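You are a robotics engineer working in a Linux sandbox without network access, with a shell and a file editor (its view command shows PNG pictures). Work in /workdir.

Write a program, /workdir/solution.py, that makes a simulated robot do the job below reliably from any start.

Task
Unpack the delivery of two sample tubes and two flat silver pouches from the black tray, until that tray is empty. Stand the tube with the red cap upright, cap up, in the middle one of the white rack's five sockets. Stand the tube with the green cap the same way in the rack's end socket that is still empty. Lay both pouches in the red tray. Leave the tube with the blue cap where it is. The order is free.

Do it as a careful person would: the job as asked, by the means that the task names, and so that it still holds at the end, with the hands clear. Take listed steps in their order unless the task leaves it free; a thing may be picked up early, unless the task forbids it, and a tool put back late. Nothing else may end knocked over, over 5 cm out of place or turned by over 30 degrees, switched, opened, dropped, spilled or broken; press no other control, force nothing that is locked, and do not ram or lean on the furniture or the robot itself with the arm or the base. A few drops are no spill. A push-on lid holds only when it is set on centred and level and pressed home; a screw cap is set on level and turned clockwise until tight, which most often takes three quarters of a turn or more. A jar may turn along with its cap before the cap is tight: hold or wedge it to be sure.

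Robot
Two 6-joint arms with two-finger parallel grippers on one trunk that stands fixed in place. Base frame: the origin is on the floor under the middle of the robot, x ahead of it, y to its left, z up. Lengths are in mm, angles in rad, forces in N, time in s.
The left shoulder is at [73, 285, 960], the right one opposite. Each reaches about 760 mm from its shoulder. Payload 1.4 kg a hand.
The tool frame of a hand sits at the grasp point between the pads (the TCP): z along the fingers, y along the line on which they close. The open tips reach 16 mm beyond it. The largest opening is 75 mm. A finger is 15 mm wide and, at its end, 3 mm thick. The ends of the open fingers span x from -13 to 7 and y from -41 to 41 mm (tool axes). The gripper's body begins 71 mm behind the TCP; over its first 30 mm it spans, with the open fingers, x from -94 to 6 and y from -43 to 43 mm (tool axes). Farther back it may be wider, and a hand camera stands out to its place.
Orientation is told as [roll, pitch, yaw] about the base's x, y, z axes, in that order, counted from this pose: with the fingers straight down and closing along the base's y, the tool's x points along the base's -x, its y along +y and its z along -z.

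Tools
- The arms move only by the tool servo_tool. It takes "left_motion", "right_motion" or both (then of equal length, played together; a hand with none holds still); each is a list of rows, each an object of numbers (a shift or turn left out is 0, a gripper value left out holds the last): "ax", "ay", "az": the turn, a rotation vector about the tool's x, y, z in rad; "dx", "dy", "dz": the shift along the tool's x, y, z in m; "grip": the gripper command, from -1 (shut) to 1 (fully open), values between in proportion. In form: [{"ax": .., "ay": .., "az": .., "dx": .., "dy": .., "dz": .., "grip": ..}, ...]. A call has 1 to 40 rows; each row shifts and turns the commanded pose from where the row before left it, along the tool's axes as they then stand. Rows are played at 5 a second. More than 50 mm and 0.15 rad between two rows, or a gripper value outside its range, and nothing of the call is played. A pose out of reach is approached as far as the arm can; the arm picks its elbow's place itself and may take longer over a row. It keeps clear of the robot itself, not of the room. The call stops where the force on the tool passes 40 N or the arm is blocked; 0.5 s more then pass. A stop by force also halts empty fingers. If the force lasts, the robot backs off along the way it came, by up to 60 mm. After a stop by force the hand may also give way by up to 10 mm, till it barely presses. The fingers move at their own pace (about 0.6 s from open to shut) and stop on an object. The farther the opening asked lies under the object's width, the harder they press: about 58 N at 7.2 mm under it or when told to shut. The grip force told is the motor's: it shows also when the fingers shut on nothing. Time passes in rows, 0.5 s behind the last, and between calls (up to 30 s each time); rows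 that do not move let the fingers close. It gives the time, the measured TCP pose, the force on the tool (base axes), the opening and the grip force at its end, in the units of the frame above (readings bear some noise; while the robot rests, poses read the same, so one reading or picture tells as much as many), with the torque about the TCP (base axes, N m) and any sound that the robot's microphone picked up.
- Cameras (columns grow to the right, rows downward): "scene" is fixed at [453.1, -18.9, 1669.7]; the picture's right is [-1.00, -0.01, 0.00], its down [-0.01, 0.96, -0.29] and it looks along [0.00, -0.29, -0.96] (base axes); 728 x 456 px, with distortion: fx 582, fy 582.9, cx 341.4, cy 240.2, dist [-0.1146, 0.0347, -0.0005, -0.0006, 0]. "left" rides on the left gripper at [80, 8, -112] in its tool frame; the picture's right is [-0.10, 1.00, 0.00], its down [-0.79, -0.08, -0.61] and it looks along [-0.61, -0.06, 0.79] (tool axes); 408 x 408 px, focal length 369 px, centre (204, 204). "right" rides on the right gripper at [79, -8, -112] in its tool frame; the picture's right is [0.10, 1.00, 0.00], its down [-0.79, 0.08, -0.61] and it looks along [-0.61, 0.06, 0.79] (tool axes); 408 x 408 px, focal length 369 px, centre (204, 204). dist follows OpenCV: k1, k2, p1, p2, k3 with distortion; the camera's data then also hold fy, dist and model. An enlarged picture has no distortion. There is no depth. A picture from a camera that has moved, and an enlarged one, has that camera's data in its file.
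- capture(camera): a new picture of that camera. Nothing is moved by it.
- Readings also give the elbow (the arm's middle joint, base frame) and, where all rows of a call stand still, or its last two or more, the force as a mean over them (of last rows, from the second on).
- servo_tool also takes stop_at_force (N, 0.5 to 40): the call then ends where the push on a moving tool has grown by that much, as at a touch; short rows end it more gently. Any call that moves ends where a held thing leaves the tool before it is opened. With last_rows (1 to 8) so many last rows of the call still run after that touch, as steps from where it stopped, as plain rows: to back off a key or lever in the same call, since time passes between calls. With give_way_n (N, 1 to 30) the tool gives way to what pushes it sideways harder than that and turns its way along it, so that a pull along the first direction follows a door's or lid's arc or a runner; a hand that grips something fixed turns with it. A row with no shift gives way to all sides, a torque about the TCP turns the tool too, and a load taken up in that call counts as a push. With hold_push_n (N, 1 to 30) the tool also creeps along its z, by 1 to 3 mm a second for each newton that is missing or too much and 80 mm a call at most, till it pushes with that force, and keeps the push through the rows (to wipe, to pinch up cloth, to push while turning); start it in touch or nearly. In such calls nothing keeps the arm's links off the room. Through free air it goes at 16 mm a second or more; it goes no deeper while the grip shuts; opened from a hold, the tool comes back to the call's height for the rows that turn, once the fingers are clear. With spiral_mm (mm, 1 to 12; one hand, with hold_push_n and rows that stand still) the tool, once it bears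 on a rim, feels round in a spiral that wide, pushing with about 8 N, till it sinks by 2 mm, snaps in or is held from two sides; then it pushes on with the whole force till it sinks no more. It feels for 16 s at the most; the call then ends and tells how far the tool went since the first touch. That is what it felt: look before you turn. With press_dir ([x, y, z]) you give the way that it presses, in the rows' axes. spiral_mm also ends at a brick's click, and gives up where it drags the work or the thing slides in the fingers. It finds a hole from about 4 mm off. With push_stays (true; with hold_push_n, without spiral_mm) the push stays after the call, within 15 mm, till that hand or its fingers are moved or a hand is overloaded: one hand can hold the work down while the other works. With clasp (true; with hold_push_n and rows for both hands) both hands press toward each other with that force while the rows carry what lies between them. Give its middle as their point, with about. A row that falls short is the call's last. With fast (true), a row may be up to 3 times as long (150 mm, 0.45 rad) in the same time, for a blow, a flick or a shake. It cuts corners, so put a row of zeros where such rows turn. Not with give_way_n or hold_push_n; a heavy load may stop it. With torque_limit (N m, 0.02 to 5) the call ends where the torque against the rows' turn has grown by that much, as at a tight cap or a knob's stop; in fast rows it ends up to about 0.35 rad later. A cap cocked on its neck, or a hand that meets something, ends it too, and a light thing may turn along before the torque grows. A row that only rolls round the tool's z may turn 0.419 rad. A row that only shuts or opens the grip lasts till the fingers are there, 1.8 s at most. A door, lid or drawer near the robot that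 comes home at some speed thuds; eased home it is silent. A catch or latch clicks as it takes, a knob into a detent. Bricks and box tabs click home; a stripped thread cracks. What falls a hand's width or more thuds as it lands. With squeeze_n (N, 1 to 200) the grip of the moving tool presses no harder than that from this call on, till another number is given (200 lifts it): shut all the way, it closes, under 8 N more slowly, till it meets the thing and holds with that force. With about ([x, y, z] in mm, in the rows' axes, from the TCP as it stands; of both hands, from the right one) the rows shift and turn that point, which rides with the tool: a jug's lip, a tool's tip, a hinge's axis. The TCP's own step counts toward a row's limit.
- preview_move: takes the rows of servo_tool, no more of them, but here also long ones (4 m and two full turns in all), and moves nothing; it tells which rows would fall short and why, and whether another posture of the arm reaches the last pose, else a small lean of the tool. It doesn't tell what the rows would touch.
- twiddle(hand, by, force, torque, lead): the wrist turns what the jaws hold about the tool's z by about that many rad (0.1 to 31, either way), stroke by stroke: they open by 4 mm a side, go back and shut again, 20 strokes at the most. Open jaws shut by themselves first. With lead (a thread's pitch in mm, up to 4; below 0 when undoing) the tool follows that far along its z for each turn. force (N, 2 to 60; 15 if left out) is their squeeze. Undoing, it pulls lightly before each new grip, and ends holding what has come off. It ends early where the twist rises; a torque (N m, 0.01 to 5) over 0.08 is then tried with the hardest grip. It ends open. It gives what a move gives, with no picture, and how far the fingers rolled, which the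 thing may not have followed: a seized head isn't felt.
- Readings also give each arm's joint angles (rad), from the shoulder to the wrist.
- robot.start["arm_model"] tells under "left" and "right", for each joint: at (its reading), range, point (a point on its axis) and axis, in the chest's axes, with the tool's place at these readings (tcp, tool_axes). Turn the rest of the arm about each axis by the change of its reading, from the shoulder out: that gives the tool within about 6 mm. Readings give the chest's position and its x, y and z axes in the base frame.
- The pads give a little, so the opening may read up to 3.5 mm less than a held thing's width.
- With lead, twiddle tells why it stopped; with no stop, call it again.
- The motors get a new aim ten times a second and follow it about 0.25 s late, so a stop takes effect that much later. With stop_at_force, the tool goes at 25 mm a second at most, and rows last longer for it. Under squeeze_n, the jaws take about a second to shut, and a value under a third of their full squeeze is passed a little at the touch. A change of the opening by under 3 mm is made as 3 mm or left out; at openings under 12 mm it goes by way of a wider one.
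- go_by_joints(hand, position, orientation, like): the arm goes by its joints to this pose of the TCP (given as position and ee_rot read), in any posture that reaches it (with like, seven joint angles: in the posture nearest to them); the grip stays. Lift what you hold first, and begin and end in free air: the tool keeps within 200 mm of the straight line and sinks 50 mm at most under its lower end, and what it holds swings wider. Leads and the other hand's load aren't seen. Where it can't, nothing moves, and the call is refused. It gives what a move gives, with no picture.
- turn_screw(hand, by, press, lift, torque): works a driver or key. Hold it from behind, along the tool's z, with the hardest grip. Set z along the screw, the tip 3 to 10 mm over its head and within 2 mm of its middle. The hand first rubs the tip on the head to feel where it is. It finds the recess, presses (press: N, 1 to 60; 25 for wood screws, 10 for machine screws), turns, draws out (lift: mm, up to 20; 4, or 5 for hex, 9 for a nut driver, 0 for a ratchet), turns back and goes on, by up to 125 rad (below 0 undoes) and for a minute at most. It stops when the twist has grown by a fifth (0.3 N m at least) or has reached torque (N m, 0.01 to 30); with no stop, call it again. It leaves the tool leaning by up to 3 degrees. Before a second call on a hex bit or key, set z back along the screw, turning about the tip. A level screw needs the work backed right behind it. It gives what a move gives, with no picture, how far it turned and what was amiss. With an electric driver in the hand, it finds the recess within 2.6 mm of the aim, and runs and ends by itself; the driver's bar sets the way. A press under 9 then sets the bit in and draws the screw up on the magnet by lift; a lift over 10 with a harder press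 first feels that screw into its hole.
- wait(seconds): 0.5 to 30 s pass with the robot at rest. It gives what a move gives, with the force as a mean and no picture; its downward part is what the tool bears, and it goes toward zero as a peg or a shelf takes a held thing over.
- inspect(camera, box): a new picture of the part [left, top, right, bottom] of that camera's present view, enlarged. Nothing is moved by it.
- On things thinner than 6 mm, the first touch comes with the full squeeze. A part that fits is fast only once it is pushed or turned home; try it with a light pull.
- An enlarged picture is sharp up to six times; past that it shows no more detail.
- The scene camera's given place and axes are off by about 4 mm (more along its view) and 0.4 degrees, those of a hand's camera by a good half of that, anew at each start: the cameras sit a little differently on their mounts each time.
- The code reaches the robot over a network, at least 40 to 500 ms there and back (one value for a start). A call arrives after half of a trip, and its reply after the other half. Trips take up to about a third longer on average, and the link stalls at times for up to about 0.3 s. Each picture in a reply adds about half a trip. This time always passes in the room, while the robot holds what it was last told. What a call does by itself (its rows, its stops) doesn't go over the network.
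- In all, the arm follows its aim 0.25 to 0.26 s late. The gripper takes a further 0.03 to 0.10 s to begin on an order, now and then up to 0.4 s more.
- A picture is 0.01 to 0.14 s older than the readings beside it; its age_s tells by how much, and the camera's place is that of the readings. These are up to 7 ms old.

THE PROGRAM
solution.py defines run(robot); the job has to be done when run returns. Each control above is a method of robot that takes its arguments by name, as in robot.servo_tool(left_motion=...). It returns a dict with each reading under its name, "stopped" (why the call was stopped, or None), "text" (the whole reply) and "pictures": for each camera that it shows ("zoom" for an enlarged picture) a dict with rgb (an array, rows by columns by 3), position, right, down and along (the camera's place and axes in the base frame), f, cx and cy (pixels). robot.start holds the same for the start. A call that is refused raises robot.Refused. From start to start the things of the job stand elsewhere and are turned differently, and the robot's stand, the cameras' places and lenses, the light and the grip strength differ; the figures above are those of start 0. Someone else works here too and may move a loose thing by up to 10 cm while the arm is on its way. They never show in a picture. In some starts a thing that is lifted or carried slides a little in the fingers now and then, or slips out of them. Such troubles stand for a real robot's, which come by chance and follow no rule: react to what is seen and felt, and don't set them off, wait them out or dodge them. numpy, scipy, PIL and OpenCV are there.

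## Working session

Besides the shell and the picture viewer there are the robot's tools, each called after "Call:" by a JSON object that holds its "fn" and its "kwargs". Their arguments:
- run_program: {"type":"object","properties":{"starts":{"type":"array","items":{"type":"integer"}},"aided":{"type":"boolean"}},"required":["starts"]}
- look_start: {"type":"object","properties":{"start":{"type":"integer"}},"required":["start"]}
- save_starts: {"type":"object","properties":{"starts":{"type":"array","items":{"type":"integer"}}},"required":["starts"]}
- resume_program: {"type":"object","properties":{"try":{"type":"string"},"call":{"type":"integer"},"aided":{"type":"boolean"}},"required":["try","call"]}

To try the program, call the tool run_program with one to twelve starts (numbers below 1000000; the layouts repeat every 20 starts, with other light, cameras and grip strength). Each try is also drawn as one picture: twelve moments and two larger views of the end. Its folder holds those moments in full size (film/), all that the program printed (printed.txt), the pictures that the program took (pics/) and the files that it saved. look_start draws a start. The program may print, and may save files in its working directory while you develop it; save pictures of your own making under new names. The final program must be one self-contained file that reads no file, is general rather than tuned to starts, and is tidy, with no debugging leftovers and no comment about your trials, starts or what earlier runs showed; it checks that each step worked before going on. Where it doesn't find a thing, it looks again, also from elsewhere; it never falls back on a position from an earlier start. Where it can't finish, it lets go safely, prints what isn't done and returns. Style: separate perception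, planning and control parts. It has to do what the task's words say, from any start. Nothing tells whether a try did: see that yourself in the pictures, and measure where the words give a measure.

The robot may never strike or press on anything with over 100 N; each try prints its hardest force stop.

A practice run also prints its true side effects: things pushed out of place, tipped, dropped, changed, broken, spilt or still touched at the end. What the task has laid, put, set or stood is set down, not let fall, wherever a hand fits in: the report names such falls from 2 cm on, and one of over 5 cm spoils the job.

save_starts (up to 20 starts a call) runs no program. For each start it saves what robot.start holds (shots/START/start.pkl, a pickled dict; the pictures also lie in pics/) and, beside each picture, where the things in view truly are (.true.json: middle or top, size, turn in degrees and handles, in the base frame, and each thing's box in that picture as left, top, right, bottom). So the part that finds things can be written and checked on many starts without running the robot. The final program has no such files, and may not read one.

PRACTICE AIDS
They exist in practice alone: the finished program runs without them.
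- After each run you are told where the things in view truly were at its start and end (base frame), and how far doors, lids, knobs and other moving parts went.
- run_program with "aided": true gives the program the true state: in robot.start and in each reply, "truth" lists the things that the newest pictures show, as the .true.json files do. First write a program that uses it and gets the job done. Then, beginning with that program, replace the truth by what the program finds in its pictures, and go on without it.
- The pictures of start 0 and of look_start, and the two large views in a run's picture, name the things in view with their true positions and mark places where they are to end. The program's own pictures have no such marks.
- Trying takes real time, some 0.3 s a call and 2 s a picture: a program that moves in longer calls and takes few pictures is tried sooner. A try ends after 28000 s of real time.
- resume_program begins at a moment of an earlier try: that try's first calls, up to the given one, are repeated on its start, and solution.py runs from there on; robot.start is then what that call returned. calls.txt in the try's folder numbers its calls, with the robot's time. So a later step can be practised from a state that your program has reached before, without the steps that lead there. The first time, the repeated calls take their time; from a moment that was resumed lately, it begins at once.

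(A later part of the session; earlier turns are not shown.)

```bash
cd /workdir; cat src/2z_lookout.py src/3_plan.py
```

```text
class Lookout:
    """Takes the pictures and keeps the places of the things."""

    def __init__(self, robot, arm):
        self.robot, self.arm = robot, arm
        self.mount = arm.reading.inverse() * View(robot.start["pictures"][arm.side]).pose
        x, y, z = arm.reach.shoulder
        self.region = (x + 200, y - 600), (x + 820, y + 450)
        self.heights = z + np.arange(-300, -40, 30)
        self.bench = None
        self.fixtures, self.tubes, self.pouches = {}, {}, []
        self.foil_in_tray = np.zeros((0, 3))
        self.free_end = None
        self.clutter = None

    def floor_under(self, point):
        for name, pose in self.fixtures.items():
            if inset(*pose.inner(point)[:2], *FIXTURES[name].half) > 0:
                return self.bench + FIXTURES[name].FLOOR
        return self.bench

    def socket(self, number):
        """The middle of a socket's floor, counted from the middle one toward the free end."""
        rack = self.fixtures["rack"]
        side = np.sign(rack.R[:, 0] @ self.free_end)
        return rack.outer([side * number * RACK.PITCH, 0, RACK.FLOOR])

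    def covered(self, view, *names):
        """Mask of these fixtures in a picture."""
        mask = np.zeros(view.usable.shape, bool)
        for name in names:
            if name in self.fixtures:
                mask |= view.silhouette(self.fixtures[name].outer(FIXTURES[name].hull), 3)
        return mask

    def covered_by_rack(self, view):
        """Mask of the rack and the tubes in a picture."""
        mask = self.covered(view, "rack")
        for tube in self.tubes.values():
            mask |= view.silhouette(tube.outer(TUBE.hull), 3)
        return mask

    def scene(self):
        return View(self.robot.capture(camera="scene")["pictures"]["scene"])

    def find_fixtures(self, view, names):
        for name in names:
            pose = find_fixture(view, FIXTURES[name], self.bench, self.region)
            if pose:
                self.fixtures[name] = pose

    def find_tubes(self, view, colours):
        for colour in colours:
            tube = self.standing_tube(view, colour)
            if tube:
                self.tubes[colour] = tube
        if self.free_end is None and "rack" in self.fixtures and "blue" in self.tubes:
            self.free_end = unit(self.fixtures["rack"].p - self.tubes["blue"].p)

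    def standing_tube(self, view, colour):
        hidden = self.covered(view, "red tray") if colour == "red" else None
        for cap in cap_blobs(view, colour, self.bench + Tray.FLOOR + CAP_MIDDLE, hidden)[:3]:
            tube, share = fit_standing_tube(view, colour, np.r_[cap[:2], self.floor_under(cap)])
            note("   cap", colour, tube=tube.p, share=share)
            if share > 0.6:
                return tube
        return None

    def pouches_in(self, view, region, hidden):
        return find_pouches(view, self.bench + POUCH_THICKNESS, region, hidden | self.covered_by_rack(view))

    def survey(self):
        """Find everything anew in a picture of the scene camera."""
        view = self.scene()
        first = self.bench is None
        self.fixtures, self.tubes, self.pouches = {}, {}, []
        if first:
            self.bench = find_bench(view, self.region, self.heights)
            if self.bench is None:
                return
        self.find_fixtures(view, FIXTURES)
        if first and self.fixtures:
            self.bench, self.fixtures = refine_bench(view, self.fixtures)
        self.find_tubes(view, CAPS)
        if self.clutter is None and "black tray" in self.fixtures:
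            self.clutter = cv2.dilate((silver(view) > -0.5).astype(np.uint8), np.ones((5, 5))) > 0
            self.clutter &= ~self.covered(view, "black tray", "red tray", "rack")
        if self.clutter is not None:
            clutter = self.clutter & ~self.covered(view, "black tray", "red tray")
            self.pouches = self.pouches_in(view, self.region, clutter | self.covered(view, "red tray"))
            if "red tray" in self.fixtures:
                self.foil_in_tray = tray_load(view, self.fixtures["red tray"],
                                              clutter | self.covered_by_rack(view))
        note("survey", bench=self.bench, fixtures=self.fixtures)
        note("      ", tubes={c: t.p for c, t in self.tubes.items()}, pouches=[(p.pose, p.size) for p in self.pouches], foil=len(self.foil_in_tray) * 6.25 / POUCH_AREA, out=(inset(*self.foil_in_tray.T[:2], *RED_TRAY.half) < 0).sum() * 6.25 / POUCH_AREA)

    def glance(self, load=None):
        """A hand picture, with its camera's pose corrected by the fixtures that it shows.

        load holds points, in the tool's frame, round what the hand carries. Gives the view,
        the hand's true pose and how well each fixture fits.
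        """
        view = View(self.robot.capture(camera=self.arm.side)["pictures"][self.arm.side])
        mask_own_fingers(view, self.arm.opening)
        read = view.pose * self.mount.inverse()
        view.pose = self.arm.error.true(read) * self.mount
        clear = np.ones(view.usable.shape, bool)
        for tube in self.tubes.values():
            clear &= ~view.silhouette(tube.outer(TUBE.hull), 4)
        if load is not None:
            clear &= ~view.silhouette(self.arm.error.true(read).outer(load), 4)
        free = {n: clear if n == "rack" else clear & ~self.covered(view, "rack") for n in self.fixtures}
        good, seen = self.arm.error.update(view, read, self.mount, self.fixtures, free)
        view.pose = self.arm.error.true(read) * self.mount
        note("glance", good=good, x=self.arm.error.x[:6], r=self.arm.error.x[6:] / DEG, seen={n: (round(s[1], 2), int(s[2])) for n, s in seen.items()})
        return view, self.arm.error.true(read), seen


# ----------------------------------------------------------------------------
# Planning
# ----------------------------------------------------------------------------

FINGERTIPS = np.array([-3.0, 0.0, 16.0])
FULL_OPENING = 75.0


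def hand_pose(point, heading, tilt, bank=0.0):
    """The hand at a point, its fingers leaning by tilt toward heading and by bank to its left."""
    return Pose(np.array(point, float),
                turn(UP * heading) @ turn([bank, 0, 0]) @ turn([0, -tilt, 0]) @ FINGERS_DOWN)


class Reach:
    """The kinematics of one arm."""
    LIMIT_MARGIN, LEAST_ELBOW, EASY_ELBOW = 0.07, 0.45, 0.8

    def __init__(self, start, side):
        model = start["arm_model"][side]
        chest = Pose(np.array(start["chest position"], float), np.array(start["chest axes"], float).T)
        self.joints = [i for i, axis in enumerate(model["axis"]) if np.linalg.norm(axis) > 0.5]
        self.home = np.array(model["at"])[self.joints]
        self.points = chest.outer(np.array(model["point"])[self.joints])
        self.axes = unit(np.array(model["axis"])[self.joints] @ chest.R.T)
        self.tool = chest * Pose(np.array(model["tcp"], float),
                                 turn(turn_vector(np.array(model["tool_axes"], float).T)))
        self.limits = np.array(model["range"])[self.joints] + [self.LIMIT_MARGIN, -self.LIMIT_MARGIN]
        self.limits[2, 0] = self.LEAST_ELBOW
        self.shoulder = self.points[0]

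    def outward(self, point):
        return bearing(point - self.shoulder)

    def forward(self, angles):
        """The tool's pose and the Jacobian."""
        link, points, axes = Pose(np.zeros(3)), [], []
        for point, axis, angle in zip(self.points, self.axes, angles - self.home):
            points.append(link.outer(point))
            axes.append(link.R @ axis)
            turned = turn(axis * angle)
            link = link * Pose(point - turned @ point, turned)
        tool, axes = link * self.tool, np.array(axes)
        return tool, np.vstack([np.cross(axes, tool.p - np.array(points)).T, axes.T])

    def solve(self, pose, angles=None):
        """Joint angles that reach the pose well within the limits, or None."""
        angles = np.clip(self.home if angles is None else angles, *self.limits.T)
        scale, last = np.array([1, 1, 1, 200, 200, 200]), np.inf
        for _ in range(40):
            tool, jacobian = self.forward(angles)
            error = np.r_[pose.p - tool.p, turn_vector(pose.R @ tool.R.T)] * scale
            size = np.linalg.norm(error)
            if size < 0.3:
                return angles
            if abs(last - size) < 0.01:
                break
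            jacobian, last = jacobian * scale[:, None], size
            step = np.linalg.solve(jacobian.T @ jacobian + 25 * np.eye(6), jacobian.T @ error)
            angles = np.clip(angles + step * min(1, 0.5 / np.abs(step).max()), *self.limits.T)
        return None

    def between(self, start, end):
        """Poses from start to end, 20 mm or less apart, with all joints turning evenly."""
        first = self.solve(start)
        last = self.solve(end)
        if first is None or last is None:
            return None
        steps = 2 + int(np.abs(last - first).max() / 0.03)
        inner = [self.forward(angles)[0] for angles in np.linspace(first, last, steps)[1:-1]]
        return [start] + inner + [end]

    def comfortable(self, pose):
        """Whether the pose is reached with room to spare for corrections."""
        angles = self.solve(pose)
        return (angles is not None and angles[2] > self.EASY_ELBOW
                and np.minimum(angles - self.limits[:, 0], self.limits[:, 1] - angles).min() > 0.06)


def hand_spheres(opening):
    """Balls (x, y, z, radius in the tool's frame) that together cover the hand."""
    finger = [(-8, 2, 13, 3), (2, 2, 13, 3), (-3, 2, 1, 8), (-6, 4, -14, 10), (-12, 6, -32, 14),
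              (-24, 6, -52, 20)]
    fingers = [(x, side * (opening / 2 + y), z, radius) for x, y, z, radius in finger for side in (-1, 1)]
    body = [(x, y, -90, 22) for x in (-76, -44, -12) for y in (-34, 0, 34)]
    camera_and_wrist = [(84, -8, -120, 26), (45, -4, -125, 16), (-44, 0, -135, 40), (-60, 0, -180, 55),
                        (-44, 0, -240, 45)]
    return np.array(fingers + body + camera_and_wrist, float)


def tube_spheres(tube):
    return np.array([[*tube.outer(UP * z), CAP_RADIUS] for z in np.linspace(10, TUBE_LENGTH - 8, 7)])


def pouch_spheres(pouch):
    """Balls that cover a pouch as it hangs from the fingers."""
    return np.array([[*pouch.outer([x, 0, -22]), 36] for x in (-40, 0, 40)])


class Room:
    """What the hand and its load have to keep clear of."""

    def __init__(self, bench, fixtures, tubes):
        self.bench, self.fixtures = bench, fixtures
        self.balls = np.vstack([np.zeros((0, 4))] + [tube_spheres(tube) for tube in tubes])

    def gap(self, pose, spheres):
        """The least distance between anything and balls that ride with this pose."""
        centres = pose.outer(spheres[:, :3])
        distances = [centres[:, 2] - self.bench]
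        distances += [FIXTURES[name].distance(at.inner(centres)) for name, at in self.fixtures.items()]
        distances += [np.linalg.norm(centres - ball[:3], axis=1) - ball[3] for ball in self.balls]
        return float((np.min(distances, axis=0) - spheres[:, 3]).min())

    def way_gap(self, poses, spheres):
        gaps = []
        for a, b in zip(poses, poses[1:]):
            steps = 2 + int(np.linalg.norm(b.p - a.p) / 10 + a.angle_to(b) / 0.08)
            gaps += [self.gap(a.toward(b, share), spheres) for share in np.linspace(0, 1, steps)]
        return min(gaps)


HEADING_OFFSETS = np.array([0, -12, 12, -25, 25, -40, 40, -55, 55, -75, 75]) * DEG
TUBE_OPENING, CAP_DEPTH = 50.0, 6.0
LAYING_OPENING = 68.0
EASY_RADIUS = 440.0


def folded_hand(reach, heading, radius, rise):
    """The hand drawn in toward its shoulder."""
    return hand_pose(reach.shoulder + level(heading) * radius + UP * rise, heading, 8 * DEG)


def fingertips(hand):
    """The spot between the fingertips' lowest corners."""
    return hand.outer(FINGERTIPS) - UP * 5 * abs(hand.R[2, 0])


def hand_on_tube(foot, heading, tilt):
    """The hand round the cap of an upright tube."""
    hand = hand_pose(foot + UP * CAP_MIDDLE, heading, tilt)
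    return hand.shifted(hand.axis * CAP_DEPTH)


def hand_for_upright(held, foot, heading):
    """The hand that holds its tube upright with the foot at this place."""
    hand = hand_pose(foot, heading, 0.0)
    turned = swing(hand.R @ held.axis, UP) @ hand.R
    return Pose(foot - turned @ held.p, turned)


def hand_on_spot(spot, heading, tilt, bank=0.0):
    """The hand with its fingertips level with a spot, one on either side of it."""
    hand = hand_pose(spot, heading, tilt, bank)
    return hand.shifted(hand.p - fingertips(hand))


class Planner:
    """Chooses hand poses that the arm reaches and that touch nothing else."""

    def __init__(self, reach, error):
        self.reach, self.error = reach, error

    def reaches(self, *poses):
        return all(self.reach.comfortable(self.error.read(pose)) for pose in poses)

    def upright_heading(self, room, hand_at, foot, rise):
        """A heading with which hand_at(foot, heading) can come down from rise above, or None."""
        for least_gap in (10, 3):
            for heading in self.reach.outward(foot) + HEADING_OFFSETS:
                hand = hand_at(foot, heading)
                above = hand.shifted(UP * rise)
                if (room.way_gap([above, hand], hand_spheres(TUBE_OPENING)) > least_gap
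                        and self.reaches(above, hand)):
                    return heading
        return None

    def tube_grasp(self, room, foot, goal):
        """Heading and tilt with which a standing tube can be taken and stood at goal."""
        for tilt in np.arange(16, 47, 3) * DEG:
            def hand_at(place, heading):
                return hand_on_tube(place, heading, tilt)
            if self.upright_heading(room, hand_at, goal, 55) is not None:
                heading = self.upright_heading(room, hand_at, foot, 55)
                if heading is not None:
                    return heading, tilt
        return None

    def standing_spot(self, room, held, pouches):
        """A free spot on the black tray's floor to stand a held tube on, and the heading for it."""
        tray = room.fixtures["black tray"]
        steps = np.arange(-100, 101, 25)
        spots = [tray.outer([x, y, Tray.FLOOR]) for x in steps for y in steps]
        spots = [spot for spot in spots
                 if all(inset(*pouch.pose.inner(spot)[:2], *POUCH_HALF) < -28 for pouch in pouches)
                 and room.gap(Pose(spot), np.array([[0, 0, 70, 0]])) > 45]
        for spot in sorted(spots, key=lambda spot: abs(apart(spot, self.reach.shoulder) - EASY_RADIUS)):
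            heading = self.upright_heading(room, lambda foot, h: hand_for_upright(held, foot, h), spot, 45)
            if heading is not None:
                return spot, heading
        return None

    def first_free(self, room, hands, opening, least_gap):
        """The first of these hands that can come down from above with its fingers this far open."""
        spheres = hand_spheres(opening)
        for hand in hands:
            above = hand.shifted(UP * 45)
            if (self.reaches(hand) and room.way_gap([above, hand.shifted(UP * 6)], spheres) > least_gap
                    and self.reaches(above)):
                return hand
        return None

    def pinch(self, room, spot, length):
        """The hand that pinches a pouch at a spot, best closing square to its length's bearing."""
        outward = self.reach.outward(spot)
        choices = []
        for heading in length + np.arange(0, 360, 10) * DEG:
            skew, off = abs(wrap(heading - length, np.pi)), abs(wrap(heading - outward))
            for tilt in np.arange(0, 41, 2) * DEG:
                cost = skew + 0.3 * tilt + 2 * max(tilt - 22 * DEG, 0) + 0.05 * off
                if off < 105 * DEG:
                    choices.append((cost, heading, tilt))
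        hands = (hand_on_spot(spot, heading, tilt) for _, heading, tilt in sorted(choices))
        return self.first_free(room, hands, FULL_OPENING, 2)

    def laying(self, room, spot, length, held):
        """The hand that lays a pouch on a spot, nearly level and nearly along this bearing."""
        outward = self.reach.outward(spot)
        level_hand = Pose(np.zeros(3), held.R.T)
        twist = bearing(np.cross(level_hand.R[:, 1], UP))
        level_tilt = np.arcsin(level_hand.axis @ level(twist))
        choices = []
        for aligned in length + twist + np.array([0, np.pi]):
            for skew in np.arange(-30, 31, 10) * DEG:
                off = abs(wrap(aligned + skew - outward))
                for tilt in np.arange(-12, 37, 4) * DEG:
                    for bank in np.arange(-15, 16, 5) * DEG:
                        cost = abs(skew) + 0.7 * abs(tilt - level_tilt) + 1.5 * abs(bank) + 0.03 * off
                        if off < 105 * DEG:
                            choices.append((cost, aligned + skew, tilt, bank))
        hands = (hand_on_spot(spot, *angles) for _, *angles in sorted(choices))
        return self.first_free(room, hands, LAYING_OPENING, 0)

    def raised(self, pose, z):
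        """The pose at another height, leaning outward as far as the arm needs for that."""
        outward = self.reach.outward(pose.p)
        for angle in np.arange(0, 45, 5) * DEG:
            leaning = Pose(pose.at_height(z).p, turn(level(outward - np.pi / 2) * angle) @ pose.R)
            if self.reach.solve(self.error.read(leaning)) is not None:
                return leaning
        return None

    def leg(self, start, end):
        """Closely spaced poses from start to end, along a way that the arm can follow."""
        poses = self.reach.between(self.error.read(start), self.error.read(end))
        return [self.error.true(pose) for pose in poses] if poses else [start, end]

    def way(self, room, start, end, spheres):
        """Legs from start to end that rise as far as needed to keep clear."""
        needed = min(room.gap(start, spheres), room.gap(end, spheres), 14) - 2
        best = [self.leg(start, end)]
        widest = room.way_gap(best[0], spheres)
        for z in max(start.p[2], end.p[2]) + np.arange(0, 130, 15):
            stops = [start, self.raised(start, z), self.raised(end, z), end]
            if widest >= needed or None in stops:
                break
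            legs = [self.leg(a, b) for a, b in zip(stops, stops[1:]) if np.linalg.norm(b.p - a.p) > 1]
            gap = min(room.way_gap(leg, spheres) for leg in legs)
            if gap > widest:
                best, widest = legs, gap
        return best
```

```bash
cd /workdir; cat src/4_control.py src/5_job.py
```

```text
# ----------------------------------------------------------------------------
# Control
# ----------------------------------------------------------------------------

class Trouble(Exception):
    """A step didn't work out."""


class Arm:
    """Moves one hand through true poses and keeps track of the commanded one."""

    def __init__(self, robot, side):
        self.robot, self.side = robot, side
        self.reply = robot.start
        self.reach = Reach(robot.start, side)
        self.error = HandError()
        self.aim = self.reading
        self.asked_opening = min(self.opening, FULL_OPENING)

    def _value(self, name):
        return self.reply[f"{self.side}_{name}"]

    @property
    def reading(self):
        roll, pitch, yaw = self._value("ee_rot")
        return Pose(np.array(self._value("position"), float),
                    turn(UP * yaw) @ turn([0, pitch, 0]) @ turn([roll, 0, 0]) @ FINGERS_DOWN)

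    @property
    def pose(self):
        return self.error.true(self.reading)

    @property
    def target(self):
        return self.error.true(self.aim)

    @property
    def opening(self):
        return float(self._value("gripper_width"))

    def _rows(self, aims, openings):
        """The rows for these aims; a step that is too long for one row is divided."""
        rows, before = [], self.aim
        for aim, opening in zip(aims, openings):
            parts = 1 + int(max(np.linalg.norm(aim.p - before.p) / 48, before.angle_to(aim) / 0.145))
            poses = [before.toward(aim, part / parts) for part in range(parts + 1)]
            for a, b in zip(poses, poses[1:]):
                step = a.inverse() * b
                values = np.r_[step.p / 1000, turn_vector(step.R), 2 * opening / FULL_OPENING - 1]
                rows.append(dict(zip(("dx", "dy", "dz", "ax", "ay", "az", "grip"), map(float, values))))
            before = aim
        return rows

    def play(self, aims, openings, **options):
        """Command a row for each aim; gives the reason if the robot stopped early.

        A soft load comes and goes between the pads, so the rows go on where it is reported to
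        have left; the caller checks the hold afterwards.
        """
        while len(aims):
            count = min(len(aims), 34)
            rows = self._rows(aims[:count], openings[:count])
            self.reply = self.robot.servo_tool(**{f"{self.side}_motion": rows}, **options)
            stop = self.reply["stopped"] or ("out of reach" if "out of reach" in self.reply["text"] else None)
            self.aim = self.reading if stop else aims[count - 1]
            if stop and "left the tool" not in stop:
                return stop
            if stop:
                gaps = [np.linalg.norm(aim.p - self.aim.p) + 200 * aim.angle_to(self.aim)
                        + abs(opening - self.opening) for aim, opening in zip(aims[:count], openings)]
                count = 1 + int(np.argmin(gaps))
                if count == len(aims) > 1:
                    count -= 1
            self.asked_opening = float(openings[count - 1])
            aims, openings = aims[count:], openings[count:]
        return None

    def follow(self, legs, pace=30.0, opening=None, **options):
        """Go along each leg, a list of poses, by about pace mm a row, and come to rest."""
        aims = []
        for leg in legs:
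            poses = [aims[-1] if aims else self.aim] + [self.error.read(pose) for pose in leg]
            marks = np.cumsum([0] + [max(np.linalg.norm(b.p - a.p) / pace, a.angle_to(b) / 0.1, 1e-6)
                                     for a, b in zip(poses, poses[1:])])
            rows = int(np.ceil(marks[-1] + 0.5))
            shares = np.arange(1, rows + 1) / rows
            shares -= 0.35 * np.sin(2 * np.pi * shares) / (2 * np.pi)
            for place in np.interp(shares * marks[-1], marks, np.arange(len(poses))):
                before = min(int(place), len(poses) - 2)
                aims.append(poses[before].toward(poses[before + 1], place - before))
        aims.append(aims[-1])
        return self.play(aims, [self.asked_opening if opening is None else opening] * len(aims), **options)

    def move(self, *poses, **options):
        """Go through the poses in straight lines."""
        return self.follow([[pose] for pose in poses], **options)

    def led(self, pose):
        """The command that brings the hand to this pose if it goes on trailing as it does now."""
        here, target = self.pose, self.target
        return Pose(pose.p + target.p - here.p, target.R @ here.R.T @ pose.R)

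    def grip(self, opening, rows=3, **options):
        openings = np.linspace(min(self.opening, FULL_OPENING), opening, rows + 1)[1:]
        return self.play([self.aim] * (rows + 1), list(openings) + [opening], **options)




# ----------------------------------------------------------------------------
# The job
# ----------------------------------------------------------------------------

SOCKETS = {"green": 2, "red": 0}


def note(*items, **named): pass
class Skill:
    """What all the handling steps share."""

    def __init__(self, arm, lookout, planner):
        self.arm, self.lookout, self.planner = arm, lookout, planner

    def room(self, without=None):
        lookout = self.lookout
        return Room(lookout.bench, lookout.fixtures, [t for c, t in lookout.tubes.items() if c != without])

    def go(self, *poses, **options):
        stop = self.arm.move(*poses, **options)
        if stop:
            raise Trouble(stop)

    def travel(self, goal, load=np.zeros((0, 4)), **options):
        """Go to the goal round whatever is in the way of the hand and the balls of its load."""
        spheres = np.vstack([hand_spheres(max(self.arm.opening, options.get("opening", 0))), load])
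        stop = self.arm.follow(self.planner.way(self.room(), self.arm.target, goal, spheres), **options)
        if stop:
            raise Trouble(stop)

    def rise(self, height, pace=20):
        """Go straight up until the fingertips are this far over the bench."""
        hand = self.arm.target
        missing = self.lookout.bench + height - fingertips(hand)[2]
        if missing > 0:
            top = self.planner.raised(hand, hand.p[2] + missing) or hand.shifted(UP * missing)
            self.arm.follow([self.planner.leg(hand, top)], pace=pace)


class TubeSkill(Skill):
    """Takes a tube by its cap and stands it in the rack."""
    FEELERS = [(0, 0), (0, 0), (-2.5, 0), (2.5, 0), (0, 2), (0, -2)]

    def __init__(self, colour, *parts):
        super().__init__(*parts)
        self.colour, self.held = colour, None
        self.name = f"the tube with the {colour} cap"

    def done(self):
        lookout = self.lookout
        return (self.colour in lookout.tubes and "rack" in lookout.fixtures and lookout.free_end is not None
                and apart(lookout.tubes[self.colour].p, lookout.socket(SOCKETS[self.colour])) < 13)

    def possible(self):
        lookout = self.lookout
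        return self.colour in lookout.tubes and "rack" in lookout.fixtures and lookout.free_end is not None

    def see_standing(self):
        view, _, _ = self.lookout.glance()
        tube = self.lookout.standing_tube(view, self.colour)
        if tube is None or apart(tube.p, self.lookout.tubes[self.colour].p) > 12:
            raise Trouble(f"{self.name} isn't where it was expected")
        self.lookout.tubes[self.colour] = tube
        return tube

    def see_held(self, fresh=False):
        """Renew the tube's pose in the hand; gives how well the fixtures fit."""
        view, tool, seen = self.lookout.glance(self.held.outer(TUBE.hull))
        self.held = fit_held_tube(view, self.colour, tool, self.held, fresh) if self.arm.opening > 15 else None
        if self.held is None:
            raise Trouble(f"{self.name} isn't in the hand")
        note("held", held=self.held)
        return seen

    def see_mouth(self):
        """The middle of the mouth of the tube's socket."""
        rack, share, _ = self.see_held()["rack"]
        if share < 0.55:
            raise Trouble("the rack isn't where it stood")
        self.lookout.fixtures["rack"] = rack
        return self.lookout.socket(SOCKETS[self.colour]) + UP * SOCKET_DEPTH

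    def take(self):
        arm, lookout = self.arm, self.lookout
        tube = lookout.tubes[self.colour]
        plan = self.planner.tube_grasp(self.room(without=self.colour), tube.p,
                                       lookout.socket(SOCKETS[self.colour]))
        if plan is None:
            raise Trouble(f"there is no way to grip {self.name}")
        heading, tilt = plan
        note("plan", heading=heading / DEG, tilt=tilt / DEG)
        self.travel(hand_on_tube(tube.p + UP * 50 - level(heading) * 25, heading, tilt), opening=FULL_OPENING)
        grasp = hand_on_tube(self.see_standing().p, heading, tilt)
        self.go(grasp.shifted(UP * 35), grasp.shifted(UP * 6), pace=15, opening=TUBE_OPENING)
        grasp = hand_on_tube(self.see_standing().p, heading, tilt)
        self.go(arm.led(grasp.shifted(UP * 1.5)), pace=8)
        arm.grip(0, squeeze_n=25)
        self.held = arm.pose.inverse() * lookout.tubes.pop(self.colour)
        self.see_held(fresh=True)

    def lift(self):
        """Raise the tube's foot above the rack's top."""
        missing = self.lookout.bench + RACK.height + 22 - (self.arm.target * self.held).p[2]
        if missing > 0:
            self.go(self.arm.target.shifted(UP * missing), pace=15)

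    def deliver(self):
        arm = self.arm
        socket = self.lookout.socket(SOCKETS[self.colour])
        mouth = socket + UP * SOCKET_DEPTH
        heading = self.planner.upright_heading(
            self.room(), lambda foot, h: hand_for_upright(self.held, foot, h), socket, 55)
        if heading is None:
            raise Trouble(f"there is no way to the socket for {self.name}")

        def over(height):
            return hand_for_upright(self.held, mouth + UP * height, heading)

        def foot():
            return (arm.pose * self.held).p - mouth

        self.lift()
        aside = level(heading + np.sign(wrap(bearing(arm.pose.p - mouth) - heading)) * 145 * DEG) * 45
        self.travel(over(22).shifted(aside), tube_spheres(self.held), pace=22)
        for ahead, left in self.FEELERS:
            feeler = turn(UP * heading) @ [ahead, left, 0]
            mouth = self.see_mouth() + feeler
            self.go(over(30), over(7), pace=12)
            mouth = self.see_mouth() + feeler
            note("high", foot())
            self.go(arm.led(over(min(5, foot()[2] - 3))), pace=5)
            note("over", foot())
            self.go(arm.led(over(-14)), pace=6)
            note("in", foot())
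            if foot()[2] < -7:
                break
            self.go(over(30), pace=10)
        else:
            raise Trouble(f"{self.name} won't go into its socket")
        self.go(arm.led(over(-SOCKET_DEPTH - 1)), pace=8)
        note("down", foot())
        if foot()[2] > 8 - SOCKET_DEPTH:
            raise Trouble(f"{self.name} doesn't reach the socket's floor")
        self.release(mouth - UP * SOCKET_DEPTH, heading)

    def release(self, foot, heading):
        """Let go of the standing tube, back off and see that it stays."""
        self.arm.grip(TUBE_OPENING - 5, rows=4)
        self.held = None
        self.lookout.tubes[self.colour] = Pose(foot)
        hand = self.arm.target
        self.go(hand.shifted(UP * 30), hand.shifted(UP * 60 - level(heading) * 15), pace=20)
        self.see_standing()

    def withdraw(self):
        """Hold the tube over the black tray, out of the scene camera's way."""
        self.lift()
        self.see_held()
        spot, heading = self.free_spot()
        self.travel(hand_for_upright(self.held, spot + UP * 45, heading), tube_spheres(self.held), pace=22)
        return spot, heading

    def free_spot(self):
        plan = self.planner.standing_spot(self.room(), self.held, self.lookout.pouches)
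        if plan is None:
            raise Trouble(f"there is no free spot for {self.name}")
        return plan

    def put_back(self):
        """Stand the tube on the black tray's floor."""
        spot, heading = self.withdraw()
        self.see_held(fresh=True)
        self.go(hand_for_upright(self.held, spot + UP * 8, heading), pace=12)
        self.go(self.arm.led(hand_for_upright(self.held, spot - UP * 4, heading)), pace=5)
        self.release(spot, heading)


class PouchSkill(Skill):
    """Pinches up a pouch and lays it in the red tray."""
    name = "the pouches"
    CARRY_HEIGHT, SIDE_STEP = 160.0, 14.0

    def __init__(self, *parts):
        super().__init__(*parts)
        self.held, self.source, self.laid = None, None, 0

    def done(self):
        lookout = self.lookout
        return self.laid >= POUCH_COUNT and not lookout.pouches and len(lookout.foil_in_tray) > 0

    def possible(self):
        return bool(self.lookout.pouches) and "red tray" in self.lookout.fixtures

    def see_lying(self, pouch):
        view, _, _ = self.lookout.glance()
        found = self.lookout.pouches_in(view, around(pouch.pose.p, 90), np.zeros(view.usable.shape, bool))
        note("pouch", was=pouch.pose, found=[(p.pose, p.size) for p in found])
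        if not any(apart(other.pose.p, pouch.pose.p) < 25 for other in found):
            raise Trouble("the pouch isn't where it lay")

    def check_hold(self):
        if self.arm.opening < 2.5:
            raise Trouble("the fingers have no firm hold of the pouch")

    def press(self, hand):
        """Press the fingertips into a pouch until they sink no more."""
        arm = self.arm
        self.go(hand.shifted(UP * 12), pace=10)
        self.go(arm.led(hand.shifted(-UP * 3)), pace=4)
        for _ in range(4):
            height = arm.pose.p[2]
            note("pressed", arm.pose.p - hand.p)
            self.go(arm.target.shifted(-UP * 3), pace=4)
            if height - arm.pose.p[2] < 1 and arm.pose.p[2] - arm.target.p[2] > 12:
                break
        note("pressed", arm.pose.p - hand.p)

    def take(self):
        arm, lookout = self.arm, self.lookout
        self.laid = min(self.laid, POUCH_COUNT - len(lookout.pouches))
        pouch = min(lookout.pouches, key=lambda p: apart(p.pose.p, arm.reach.shoulder))
        spot = np.r_[pouch.pose.p[:2], lookout.floor_under(pouch.pose.p)]
        hand = self.planner.pinch(self.room(), spot, pouch.pose.yaw)
        if hand is None:
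            raise Trouble("there is no way to pinch the pouch")
        note("pinch", hand=hand, tilt=lean(-hand.axis) / DEG)
        self.travel(self.planner.raised(hand, hand.p[2] + 80) or hand.shifted(UP * 45), opening=FULL_OPENING)
        self.see_lying(pouch)
        self.go(hand.shifted(UP * 45), pace=15)
        self.press(hand)
        self.held, self.source = hand.inverse() * pouch.pose, hand
        arm.grip(44, rows=5, squeeze_n=10)
        arm.grip(14, rows=5)
        arm.grip(0, rows=2)
        note("closed", arm.pose.p - hand.p)
        self.check_hold()
        self.go(hand.shifted(UP * 45), pace=8)
        self.check_hold()

    def see_tray(self):
        bulk = self.held.outer(block((-75, -45, -25), (75, 45, 35)))
        _, _, seen = self.lookout.glance(bulk)
        _, share, count = seen["red tray"]
        if count > 10 and share < 0.5:
            raise Trouble("the red tray isn't where it stood")

    def deliver(self):
        lookout = self.lookout
        tray, foil = lookout.fixtures["red tray"], lookout.foil_in_tray
        side = -foil[:, 1].mean() if len(foil) else tray.inner(self.arm.reach.shoulder)[1]
        spot = tray.outer([0, np.copysign(self.SIDE_STEP, side), Tray.FLOOR])
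        hand = self.planner.laying(self.room(), spot, tray.yaw, self.held)
        above = hand and self.planner.raised(hand, hand.p[2] + self.CARRY_HEIGHT)
        if above is None:
            raise Trouble("there is no way into the red tray")
        note("lay", hand=hand, tilt=lean(-hand.axis) / DEG)
        self.rise(self.CARRY_HEIGHT, pace=14)
        self.check_hold()
        self.travel(above, pouch_spheres(self.held), pace=22)
        self.check_hold()
        self.see_tray()
        self.go(hand.shifted(UP * 65), pace=15)
        self.see_tray()
        self.set_down(hand.shifted(UP * (POUCH_THICKNESS if len(foil) else 0)), LAYING_OPENING)
        self.laid += 1

    def set_down(self, hand, opening):
        """Bring the pouch down on its ground and spread it by opening the fingers."""
        arm = self.arm
        self.go(hand.shifted(UP * 25), pace=10)
        self.go(arm.led(hand.shifted(UP * 7)), pace=5)
        note("laid", arm.pose.p - hand.p)
        arm.grip(opening, rows=10)
        self.held = None
        self.go(hand.shifted(UP * 28), pace=8)
        self.go(hand.shifted(UP * 70), pace=12, opening=FULL_OPENING)
        self.lookout.glance()

    def withdraw(self):
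        """Hold the pouch over the place that it came from, out of the scene camera's way."""
        if apart(self.arm.target.p, self.source.p) > 30:
            self.rise(self.CARRY_HEIGHT, pace=14)
            self.travel(self.planner.raised(self.source, self.source.p[2] + self.CARRY_HEIGHT)
                        or self.source.shifted(UP * 45), pouch_spheres(self.held), pace=22)

    def put_back(self):
        self.withdraw()
        self.set_down(self.source, FULL_OPENING)


class Job(Skill):
    """Chooses the next step from what the pictures show, until nothing is left to do."""
    MOST_FAILURES = 6

    def __init__(self, robot):
        arm = Arm(robot, "right")
        parts = arm, Lookout(robot, arm), Planner(arm.reach, arm.error)
        super().__init__(*parts)
        self.idle = Arm(robot, "left")
        self.setbacks = (Trouble, robot.Refused)
        self.tasks = [TubeSkill(colour, *parts) for colour in SOCKETS] + [PouchSkill(*parts)]

    def park(self, heading=-50 * DEG):
        pose = folded_hand(self.arm.reach, heading, 225, 70)
        if self.lookout.bench is None:
            self.arm.move(pose, pace=34, opening=FULL_OPENING)
        else:
            self.travel(pose, pace=34, opening=FULL_OPENING)

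    def look_round(self):
        self.park()
        self.lookout.survey()

    def find_hand(self):
        """Learn the hand's true pose from a look at the rack and both trays."""
        rack = self.lookout.fixtures["rack"]
        heading = self.arm.reach.outward(rack.p)
        self.travel(hand_pose(rack.p - level(heading) * 90 + UP * 180, heading, 12 * DEG))
        self.lookout.glance()

    def carry_out(self, task):
        if self.arm.error.seen_at is None:
            self.find_hand()
        task.take()
        try:
            task.deliver()
        except self.setbacks as setback:
            if task.held is None:
                raise
            print(f"Looking again: {setback}")
            note("TROUBLE", setback)
            task.withdraw()
            self.lookout.find_fixtures(self.lookout.scene(), FIXTURES)
            task.deliver()

    def let_go(self, task):
        """Set down whatever the hand still holds, and lift the hand clear."""
        try:
            if task.held is not None:
                task.put_back()
        except self.setbacks as setback:
            print(f"While letting go: {setback}")
            note("TROUBLE", setback)
        task.held = None
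        self.arm.grip(max(self.arm.asked_opening, TUBE_OPENING - 5))
        self.rise(110)

    def run(self):
        if self.idle.pose.p[1] < 150:
            self.idle.move(folded_hand(self.idle.reach, -65 * DEG, 240, 90))
        self.look_round()
        turns = {task: self.MOST_FAILURES + 2 for task in self.tasks}
        while True:
            task = next((t for t in self.tasks if turns[t] and not t.done() and t.possible()), None)
            if task is None:
                break
            turns[task] -= 1
            try:
                self.carry_out(task)
            except self.setbacks as setback:
                print(f"Starting afresh: {setback}")
                note("TROUBLE", setback)
                self.let_go(task)
            self.look_round()
        left = [task.name for task in self.tasks if not task.done()]
        print("Not in place: " + ", ".join(left) if left else "All is unpacked.")


def run(robot):
    Job(robot).run()
```

```bash
cd /workdir; ls dev runs shots /tmp/*.py; cat dev/debug.py dev/sl.sh dev/caps.py dev/lib.py; cat /tmp/ev.py /tmp/t2.py
```

```text
/tmp/ba.py
/tmp/cap.py
/tmp/ev.py
/tmp/lay.py
/tmp/t.py
/tmp/t1.py
/tmp/t2.py
/tmp/t3.py

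dev:
base0.py
build.sh
caps.py
debug.py
e1.py
e2.py
e3.py
e4.py
e5.py
e6.py
ends.py
fit0.py
lib.py
mont.py
p1.py
p2.py
p3.py
p4.py
p5.py
pl.sh
ps.sh
sl.sh
util.py
which.py

runs:
002_start0
003_start0
004_start0
004_start3
005_start0
006_start0
006_start3
007_start0
007_start2
007_start6
007_start9
008_start0
008_start1
008_start2
008_start3
008_start4
008_start5
008_start6
008_start9
009_start0
009_start1
009_start2
009_start5
009_start6
009_start9
010_start10
010_start2
010_start5
010_start6
011_start0
011_start1
011_start2
011_start3
011_start5
011_start6
012_start0
012_start1
012_start2
012_start3
012_start5
012_start6
013_start0
013_start1
013_start2
013_start3
013_start5
013_start6
014_start20
014_start21
014_start22
014_start23
014_start24
014_start25
015_start22

shots:
0
1
10
12
13
14
15
16
17
18
19
2
3
4
5
6
7
8
9


# ---- development logging (not part of the final file) ----
import pickle, time, traceback
np.set_printoptions(precision=1, suppress=True, linewidth=250)
_log = open('log.txt', 'w')
_state = {'clock': 0, 'n': 0}
def _fmt(v):
    if isinstance(v, Pose): return f'<{v.p} yaw{v.yaw/DEG:.1f} z{np.round(v.axis*57.3,1)}>'
    if isinstance(v, dict): return '{' + ', '.join(f'{k}:{_fmt(x)}' for k, x in v.items()) + '}'
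    if isinstance(v, (list, tuple)): return '(' + ', '.join(_fmt(x) for x in v) + ')'
    if isinstance(v, (float, np.floating)): return f'{v:.2f}'
    if isinstance(v, np.ndarray) and v.size and np.abs(v).max() <= 1: return str(np.round(v, 2).tolist())
    return str(v)
def note(*items, **named):
    _log.write(f"[{_state['clock']:.0f}s #{_state['n']}] " + ' '.join([_fmt(i) for i in items] + [f'{k}={_fmt(v)}' for k, v in named.items()]) + '\n'); _log.flush()
_calls = []
_known = []
def _changes(truth):
    for t in truth:
        if 'centre' not in t or not any(k in t['name'] for k in ('suspension', 'pouch', 'tray', 'rack')) or 'socket' in t['name']: continue
        key = np.r_[t['centre'], t.get('tilt', 0) or 0]
        if not any(n == t['name'] and np.abs(key - k).max() < 2.5 for n, k in _known):
            _known.append((t['name'], key))
            if _state['n'] > 3: note('      TRUE', t['name'], t['centre'], 'size', t.get('size'), 'yaw', t.get('yaw'), 'tilt', t.get('tilt'), t.get('foot_top_z'))
class _Spy:
    def __init__(self, robot): self._r = robot; self.start = robot.start; self.Refused = robot.Refused; self.truth = robot.start.get('truth'); _calls.append(('start', {}, robot.start))
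    def __getattr__(self, name):
        f = getattr(self._r, name)
        def call(**kw):
            r = f(**kw); _state['n'] += 1; _state['clock'] = r.get('clock', _state['clock'])
            _calls.append((name, kw, r))
            if r.get('truth'):
                self.truth = r['truth']
                if name == 'capture': _changes(r['truth'])
            return r
        return call
_play = Arm.play
def _logged_play(self, aims, openings=None, **options):
    stop = _play(self, aims, openings, **options)
    t, p = self.target, self.pose
    note('   mv', self.side[0], len(aims), 'aim', t.p, 'off', p.p - t.p, 'tilt', lean(-p.axis) / DEG, 'F', np.array(self._value('wrist_force')), 'w', self.opening, 'g', self._value('grasp_force'), stop or '',
         *[l[:90] for l in self.reply['text'].split('\n') if 'sound' in l or 'heard' in l])
    return stop
Arm.play = _logged_play
_run = run
def run(robot):
    try:
        _run(_Spy(robot))
    except Exception:
        note(traceback.format_exc()); raise
    finally:
        pickle.dump(_calls, open('calls.pkl', 'wb'))
#!/bin/bash
# short log
for r in "$@"; do echo == $r; python3 - $r <<'Q'
import sys,re
L=open(f'/workdir/runs/{sys.argv[1]}/log.txt').read().split('\n'); out=''; last=''
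for l in L:
    b=l.split('] ',1)[-1].strip(); n=re.search(r'#(\d+)',l); n=n[1] if n else ''
    if b.startswith(('pinch','plan')): out+=f'\n#{n} '
    if b.startswith('mv'):
        m=re.search(r'off \[(.*?)\].*F \[(.*?)\] w (\S+) g (\S+)(.*)',b); last=f'w{float(m[3]):.0f} o{float(m[1].replace(","," ").split()[-1]):.0f}'
        if m[5].strip(): out+=' !'+m[5].strip()[:50]
    elif b.startswith(('closed','laid')): out+=f' |#{n} '+b+' '+last
    elif b.startswith('pressed'): out+=' p'+b.strip(']').replace(',',' ').split()[-1]
    elif b.startswith('TRUE') and 'pouch' in b: out+=' | '+re.sub(r'TRUE (\w+ )?(\w+) (\(.*?\)).*',r'T\3',b).replace('.00','')
    elif b.startswith('TRUE') and 'tube' not in b or b.startswith('TRUE tube'): out+=' | '+b[:60]
    elif b.startswith('pouch'): out+=' | '+re.sub(r' z\[.*?\]','',b)
    elif b.startswith(('pinch','lay')): out+=' | '+b.split()[0]+' '+b.split('tilt=')[-1]
    elif b.startswith('slid'): out+=' s'+b.split('x=')[1].replace(',',' ').strip('[]').split()[-1]
    elif b.startswith('swung'): out+=' SW'+b.split('r=')[1]
    elif b.startswith('in ['): out+=' |'+b
    elif b.startswith('tubes='): out+=f' |#{n} SURVEY '+re.sub(r' z\[.*?\]','',b.split('pouches=')[1])
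    elif b.startswith(('TROUBLE','Traceback')): out+=f' |#{n} '+b
print(re.sub(' +',' ',out))
Q
done
import sys,pickle,numpy as np,cv2
from PIL import Image
# caps.py cols scale run:a-b[:cam] ...
cols=int(sys.argv[1]); sc=float(sys.argv[2]); ims=[]; S=int(408*sc)
exec(open('/workdir/dev/lib.py').read())
for spec in sys.argv[3:]:
    run,rng,*cam=spec.split(':'); c=pickle.load(open(f'/workdir/runs/{run}/calls.pkl','rb'))
    idx=[i for part in rng.split(',') for i in range(int(part.split('-')[0]),min(len(c)-1,int(part.split('-')[-1]))+1)]
    for i in idx:
        n,kw,r=c[i]
        if n not in('capture','inspect') or (cam and kw['camera']!=cam[0]): continue
        p=list(r['pictures'].values())[0]; im=np.asarray(p['rgb'])
        if n=='capture' and kw['camera']=='scene':
            b=true_fix(int(run.split('start')[1])%20)['black tray'].p if int(run.split('start')[1])%20!=11 else np.array([515,-500,0])
            pl=Plan(View(p),750,((b[0]-300,b[1]-160),(b[0]+300,b[1]+460)),600/S); im=pl.redraw(im)[::-1]
        im=cv2.resize(np.ascontiguousarray(im).clip(0,255).astype('u1'),(S,S),interpolation=cv2.INTER_AREA); cv2.putText(im,f"{run.split('start')[1]}#{i}",(3,14),0,.5,(255,255,0)); ims.append(im)
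while len(ims)%cols: ims.append(ims[0]*0)
save('/tmp/m.png',np.vstack([np.hstack(ims[i:i+cols]) for i in range(0,len(ims),cols)]))
import glob, os, pickle, json, sys, time
from PIL import Image
for _f in sorted(glob.glob('/workdir/src/*.py')): exec(compile(open(_f).read(),_f,'exec'))
np.set_printoptions(precision=2, suppress=True, linewidth=200)
def load(png):
    d=json.load(open(png[:-4]+'.json')); d['rgb']=np.array(Image.open(png).convert('RGB')); return d
def save(p,a): Image.fromarray(np.clip(a,0,255).astype('u1')).save(p)
NAMES={'tube rack':'rack','accessory tray':'black tray','tested tray':'red tray'}
def true_fix(st):
    return {NAMES[t['name']]:Pose.flat(*t['centre'][:2],740,t['yaw']*DEG) for t in json.load(open(f'/workdir/shots/{st}/pics/000_scene.true.json'))['things'] if t['name'] in NAMES}
def start(st): return pickle.load(open(f'/workdir/shots/{st}/start.pkl','rb'))
STARTS=[i for i in range(20) if i!=11]
def overlay(view,items,s=2):
    im=cv2.resize(view.rgb.clip(0,255).astype('u1'),None,fx=s,fy=s,interpolation=cv2.INTER_CUBIC)
    for shape,pose in items:
        P=pose.outer(shape.edges(pose.inner(view.pose.p))[0])
        for u in view.project(P): cv2.circle(im,tuple((u*s-.5).round().astype(int).tolist()),1,(255,255,0),-1)
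    return im
class Replay:
    """Feeds the recorded replies of a run back."""
    def __init__(self, run):
        self.calls = pickle.load(open(f'/workdir/runs/{run}/calls.pkl','rb')); self.start = self.calls[0][2]; self.i = 0
    def __getattr__(self, name):
        def call(**kw):
            self.i += 1; assert self.calls[self.i][0] == name, (self.i, name, self.calls[self.i][0]); return self.calls[self.i][2]
        return call
def glances(run):
    """Replays the looks of a run: yields (index, view, tool, seen, lookout, truth)."""
    r = Replay(run); arm = Arm(r,'right'); lk = Lookout(r,arm)
    for i,(name,kw,rep) in enumerate(r.calls):
        if i == 0: continue
        if name == 'capture':
            r.i = i-1
            if kw['camera']=='scene':
                if lk.bench is None: lk.survey()
            else:
                v,tool,seen = lk.glance(); yield i,v,tool,seen,lk,rep.get('truth')
        elif 'right_position' in rep: arm.reply = rep
exec(open('/workdir/dev/lib.py').read())
def note(*a,**k): pass
def foil(view, fixtures):
    """Evidence, from -1 to 1, that a pixel shows foil or label."""
    red, green, blue = cv2.split(np.log(view.rgb + 8))
    bright = max(np.percentile(green[view.usable > 0], 90), np.log(150))
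    least = np.full_like(green, bright - 1.0)
    grey = 20 * np.minimum(blue - red + 0.14, blue - green + 0.11)
    for name in ("black tray", "red tray"):
        if name in fixtures:
            shape = FIXTURES[name]
            inside = view.silhouette(fixtures[name].outer(shape.rings[0] - 3 * shape.normals)) & (view.usable > 0)
            if inside.sum() > 200:
                ground = np.percentile(green[inside], 40 if name == "black tray" else 25)
                least[inside] = min(ground + 0.5, bright - 0.7)
                grey[inside] = (5 * (0.45 - np.abs(red - green)))[inside]
    evidence = np.clip(np.minimum(4 * (green - least), grey), -1, 1)
    evidence[(blue - red > 0.5) & (blue - green > 0.45)] = 1
    return evidence
ims=[]
L=[('014_start22',71),('014_start22',100),('014_start22',123),('014_start21',70),('014_start21',117),('014_start20',122),('014_start23',121),('014_start24',82),('014_start24',112),('014_start25',68),('012_start3',-1),('009_start9',-1),('010_start10',-1),('008_start4',-1)]
for run,i in L:
    c=pickle.load(open(f'/workdir/runs/{run}/calls.pkl','rb')); st=int(run.split('start')[1])%20
    if i<0: i=[k for k,x in enumerate(c) if x[0]=='capture' and x[1]['camera']=='scene'][-1]
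    r=Replay(run); lk=Lookout(r,Arm(r,'right')); v=View(c[i][2]['pictures']['scene']); lk.scene=lambda: v; lk.survey()
    b=lk.fixtures['black tray'].p; pl=Plan(v,750,((b[0]-190,b[1]-170),(b[0]+190,b[1]+480)),1.6)
    im=pl.redraw(v.rgb)*1.2; e=pl.redraw(foil(v,lk.fixtures))
    e=cv2.morphologyEx(cv2.morphologyEx(e,cv2.MORPH_CLOSE,np.ones((5,5),'u1')),cv2.MORPH_OPEN,np.ones((9,9),'u1'))
    im=im.clip(0,255).astype('u1').copy(); cs,_=cv2.findContours((e>0).astype('u1'),cv2.RETR_LIST,cv2.CHAIN_APPROX_NONE); cv2.drawContours(im,cs,-1,(0,255,0),1)
    ims.append(im[::-1][:406,:237])
save('/tmp/m.png',np.vstack([np.hstack(ims[i:i+7]) for i in (0,7)]))
exec(open('/workdir/dev/lib.py').read())
def note(*a,**k): pass
class Fake:
    def __init__(s,start,pics): s.start=start; s.pics=list(pics)
    def capture(s,camera): return {'pictures':{'scene':s.pics.pop(0)}}
seen=set()
for run in sorted((os.path.basename(r) for r in glob.glob('/workdir/runs/0*_start*')),reverse=True):
    st=int(run.split('start')[1]); fs=sorted(glob.glob(f'/workdir/runs/{run}/pics/*_scene.png'))
    if (st in seen and run[:3]<'012') or len(fs)<2 or not os.path.exists(f'/workdir/runs/{run}/calls.pkl'): continue
    seen.add(st); r=Fake(start(st),[load(fs[1]),load(fs[-1])]); lk=Lookout(r,Arm(r,'right')); out=run
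    for k in range(2):
        lk.survey(); out+=' | %s %s '%(len(lk.fixtures),len(lk.tubes))+' '.join('(%.0f %.0f y%.0f s%.2f)'%(*p.pose.p[:2],p.pose.yaw/DEG,p.size) for p in lk.pouches)+' foil %.2f'%(len(lk.foil_in_tray)*6.25/POUCH_AREA)
    print(out)
for st in STARTS:
    if st in seen: continue
    s=start(st); r=Fake(s,[s['pictures']['scene']]); lk=Lookout(r,Arm(r,'right')); lk.survey()
    print(st,' | %s %s '%(len(lk.fixtures),len(lk.tubes))+' '.join('(%.0f %.0f y%.0f s%.2f)'%(*p.pose.p[:2],p.pose.yaw/DEG,p.size) for p in lk.pouches)+' foil %.2f'%(len(lk.foil_in_tray)*6.25/POUCH_AREA))
```

```bash
cd /workdir; dev/sl.sh runs/014_start22 | cut -c1-220 | tail -120
```

```text
== runs/014_start22Traceback (most recent call last):
  File "<stdin>", line 2, in <module>
FileNotFoundError: [Errno 2] No such file or directory: '/workdir/runs/runs/014_start22/log.txt'
```

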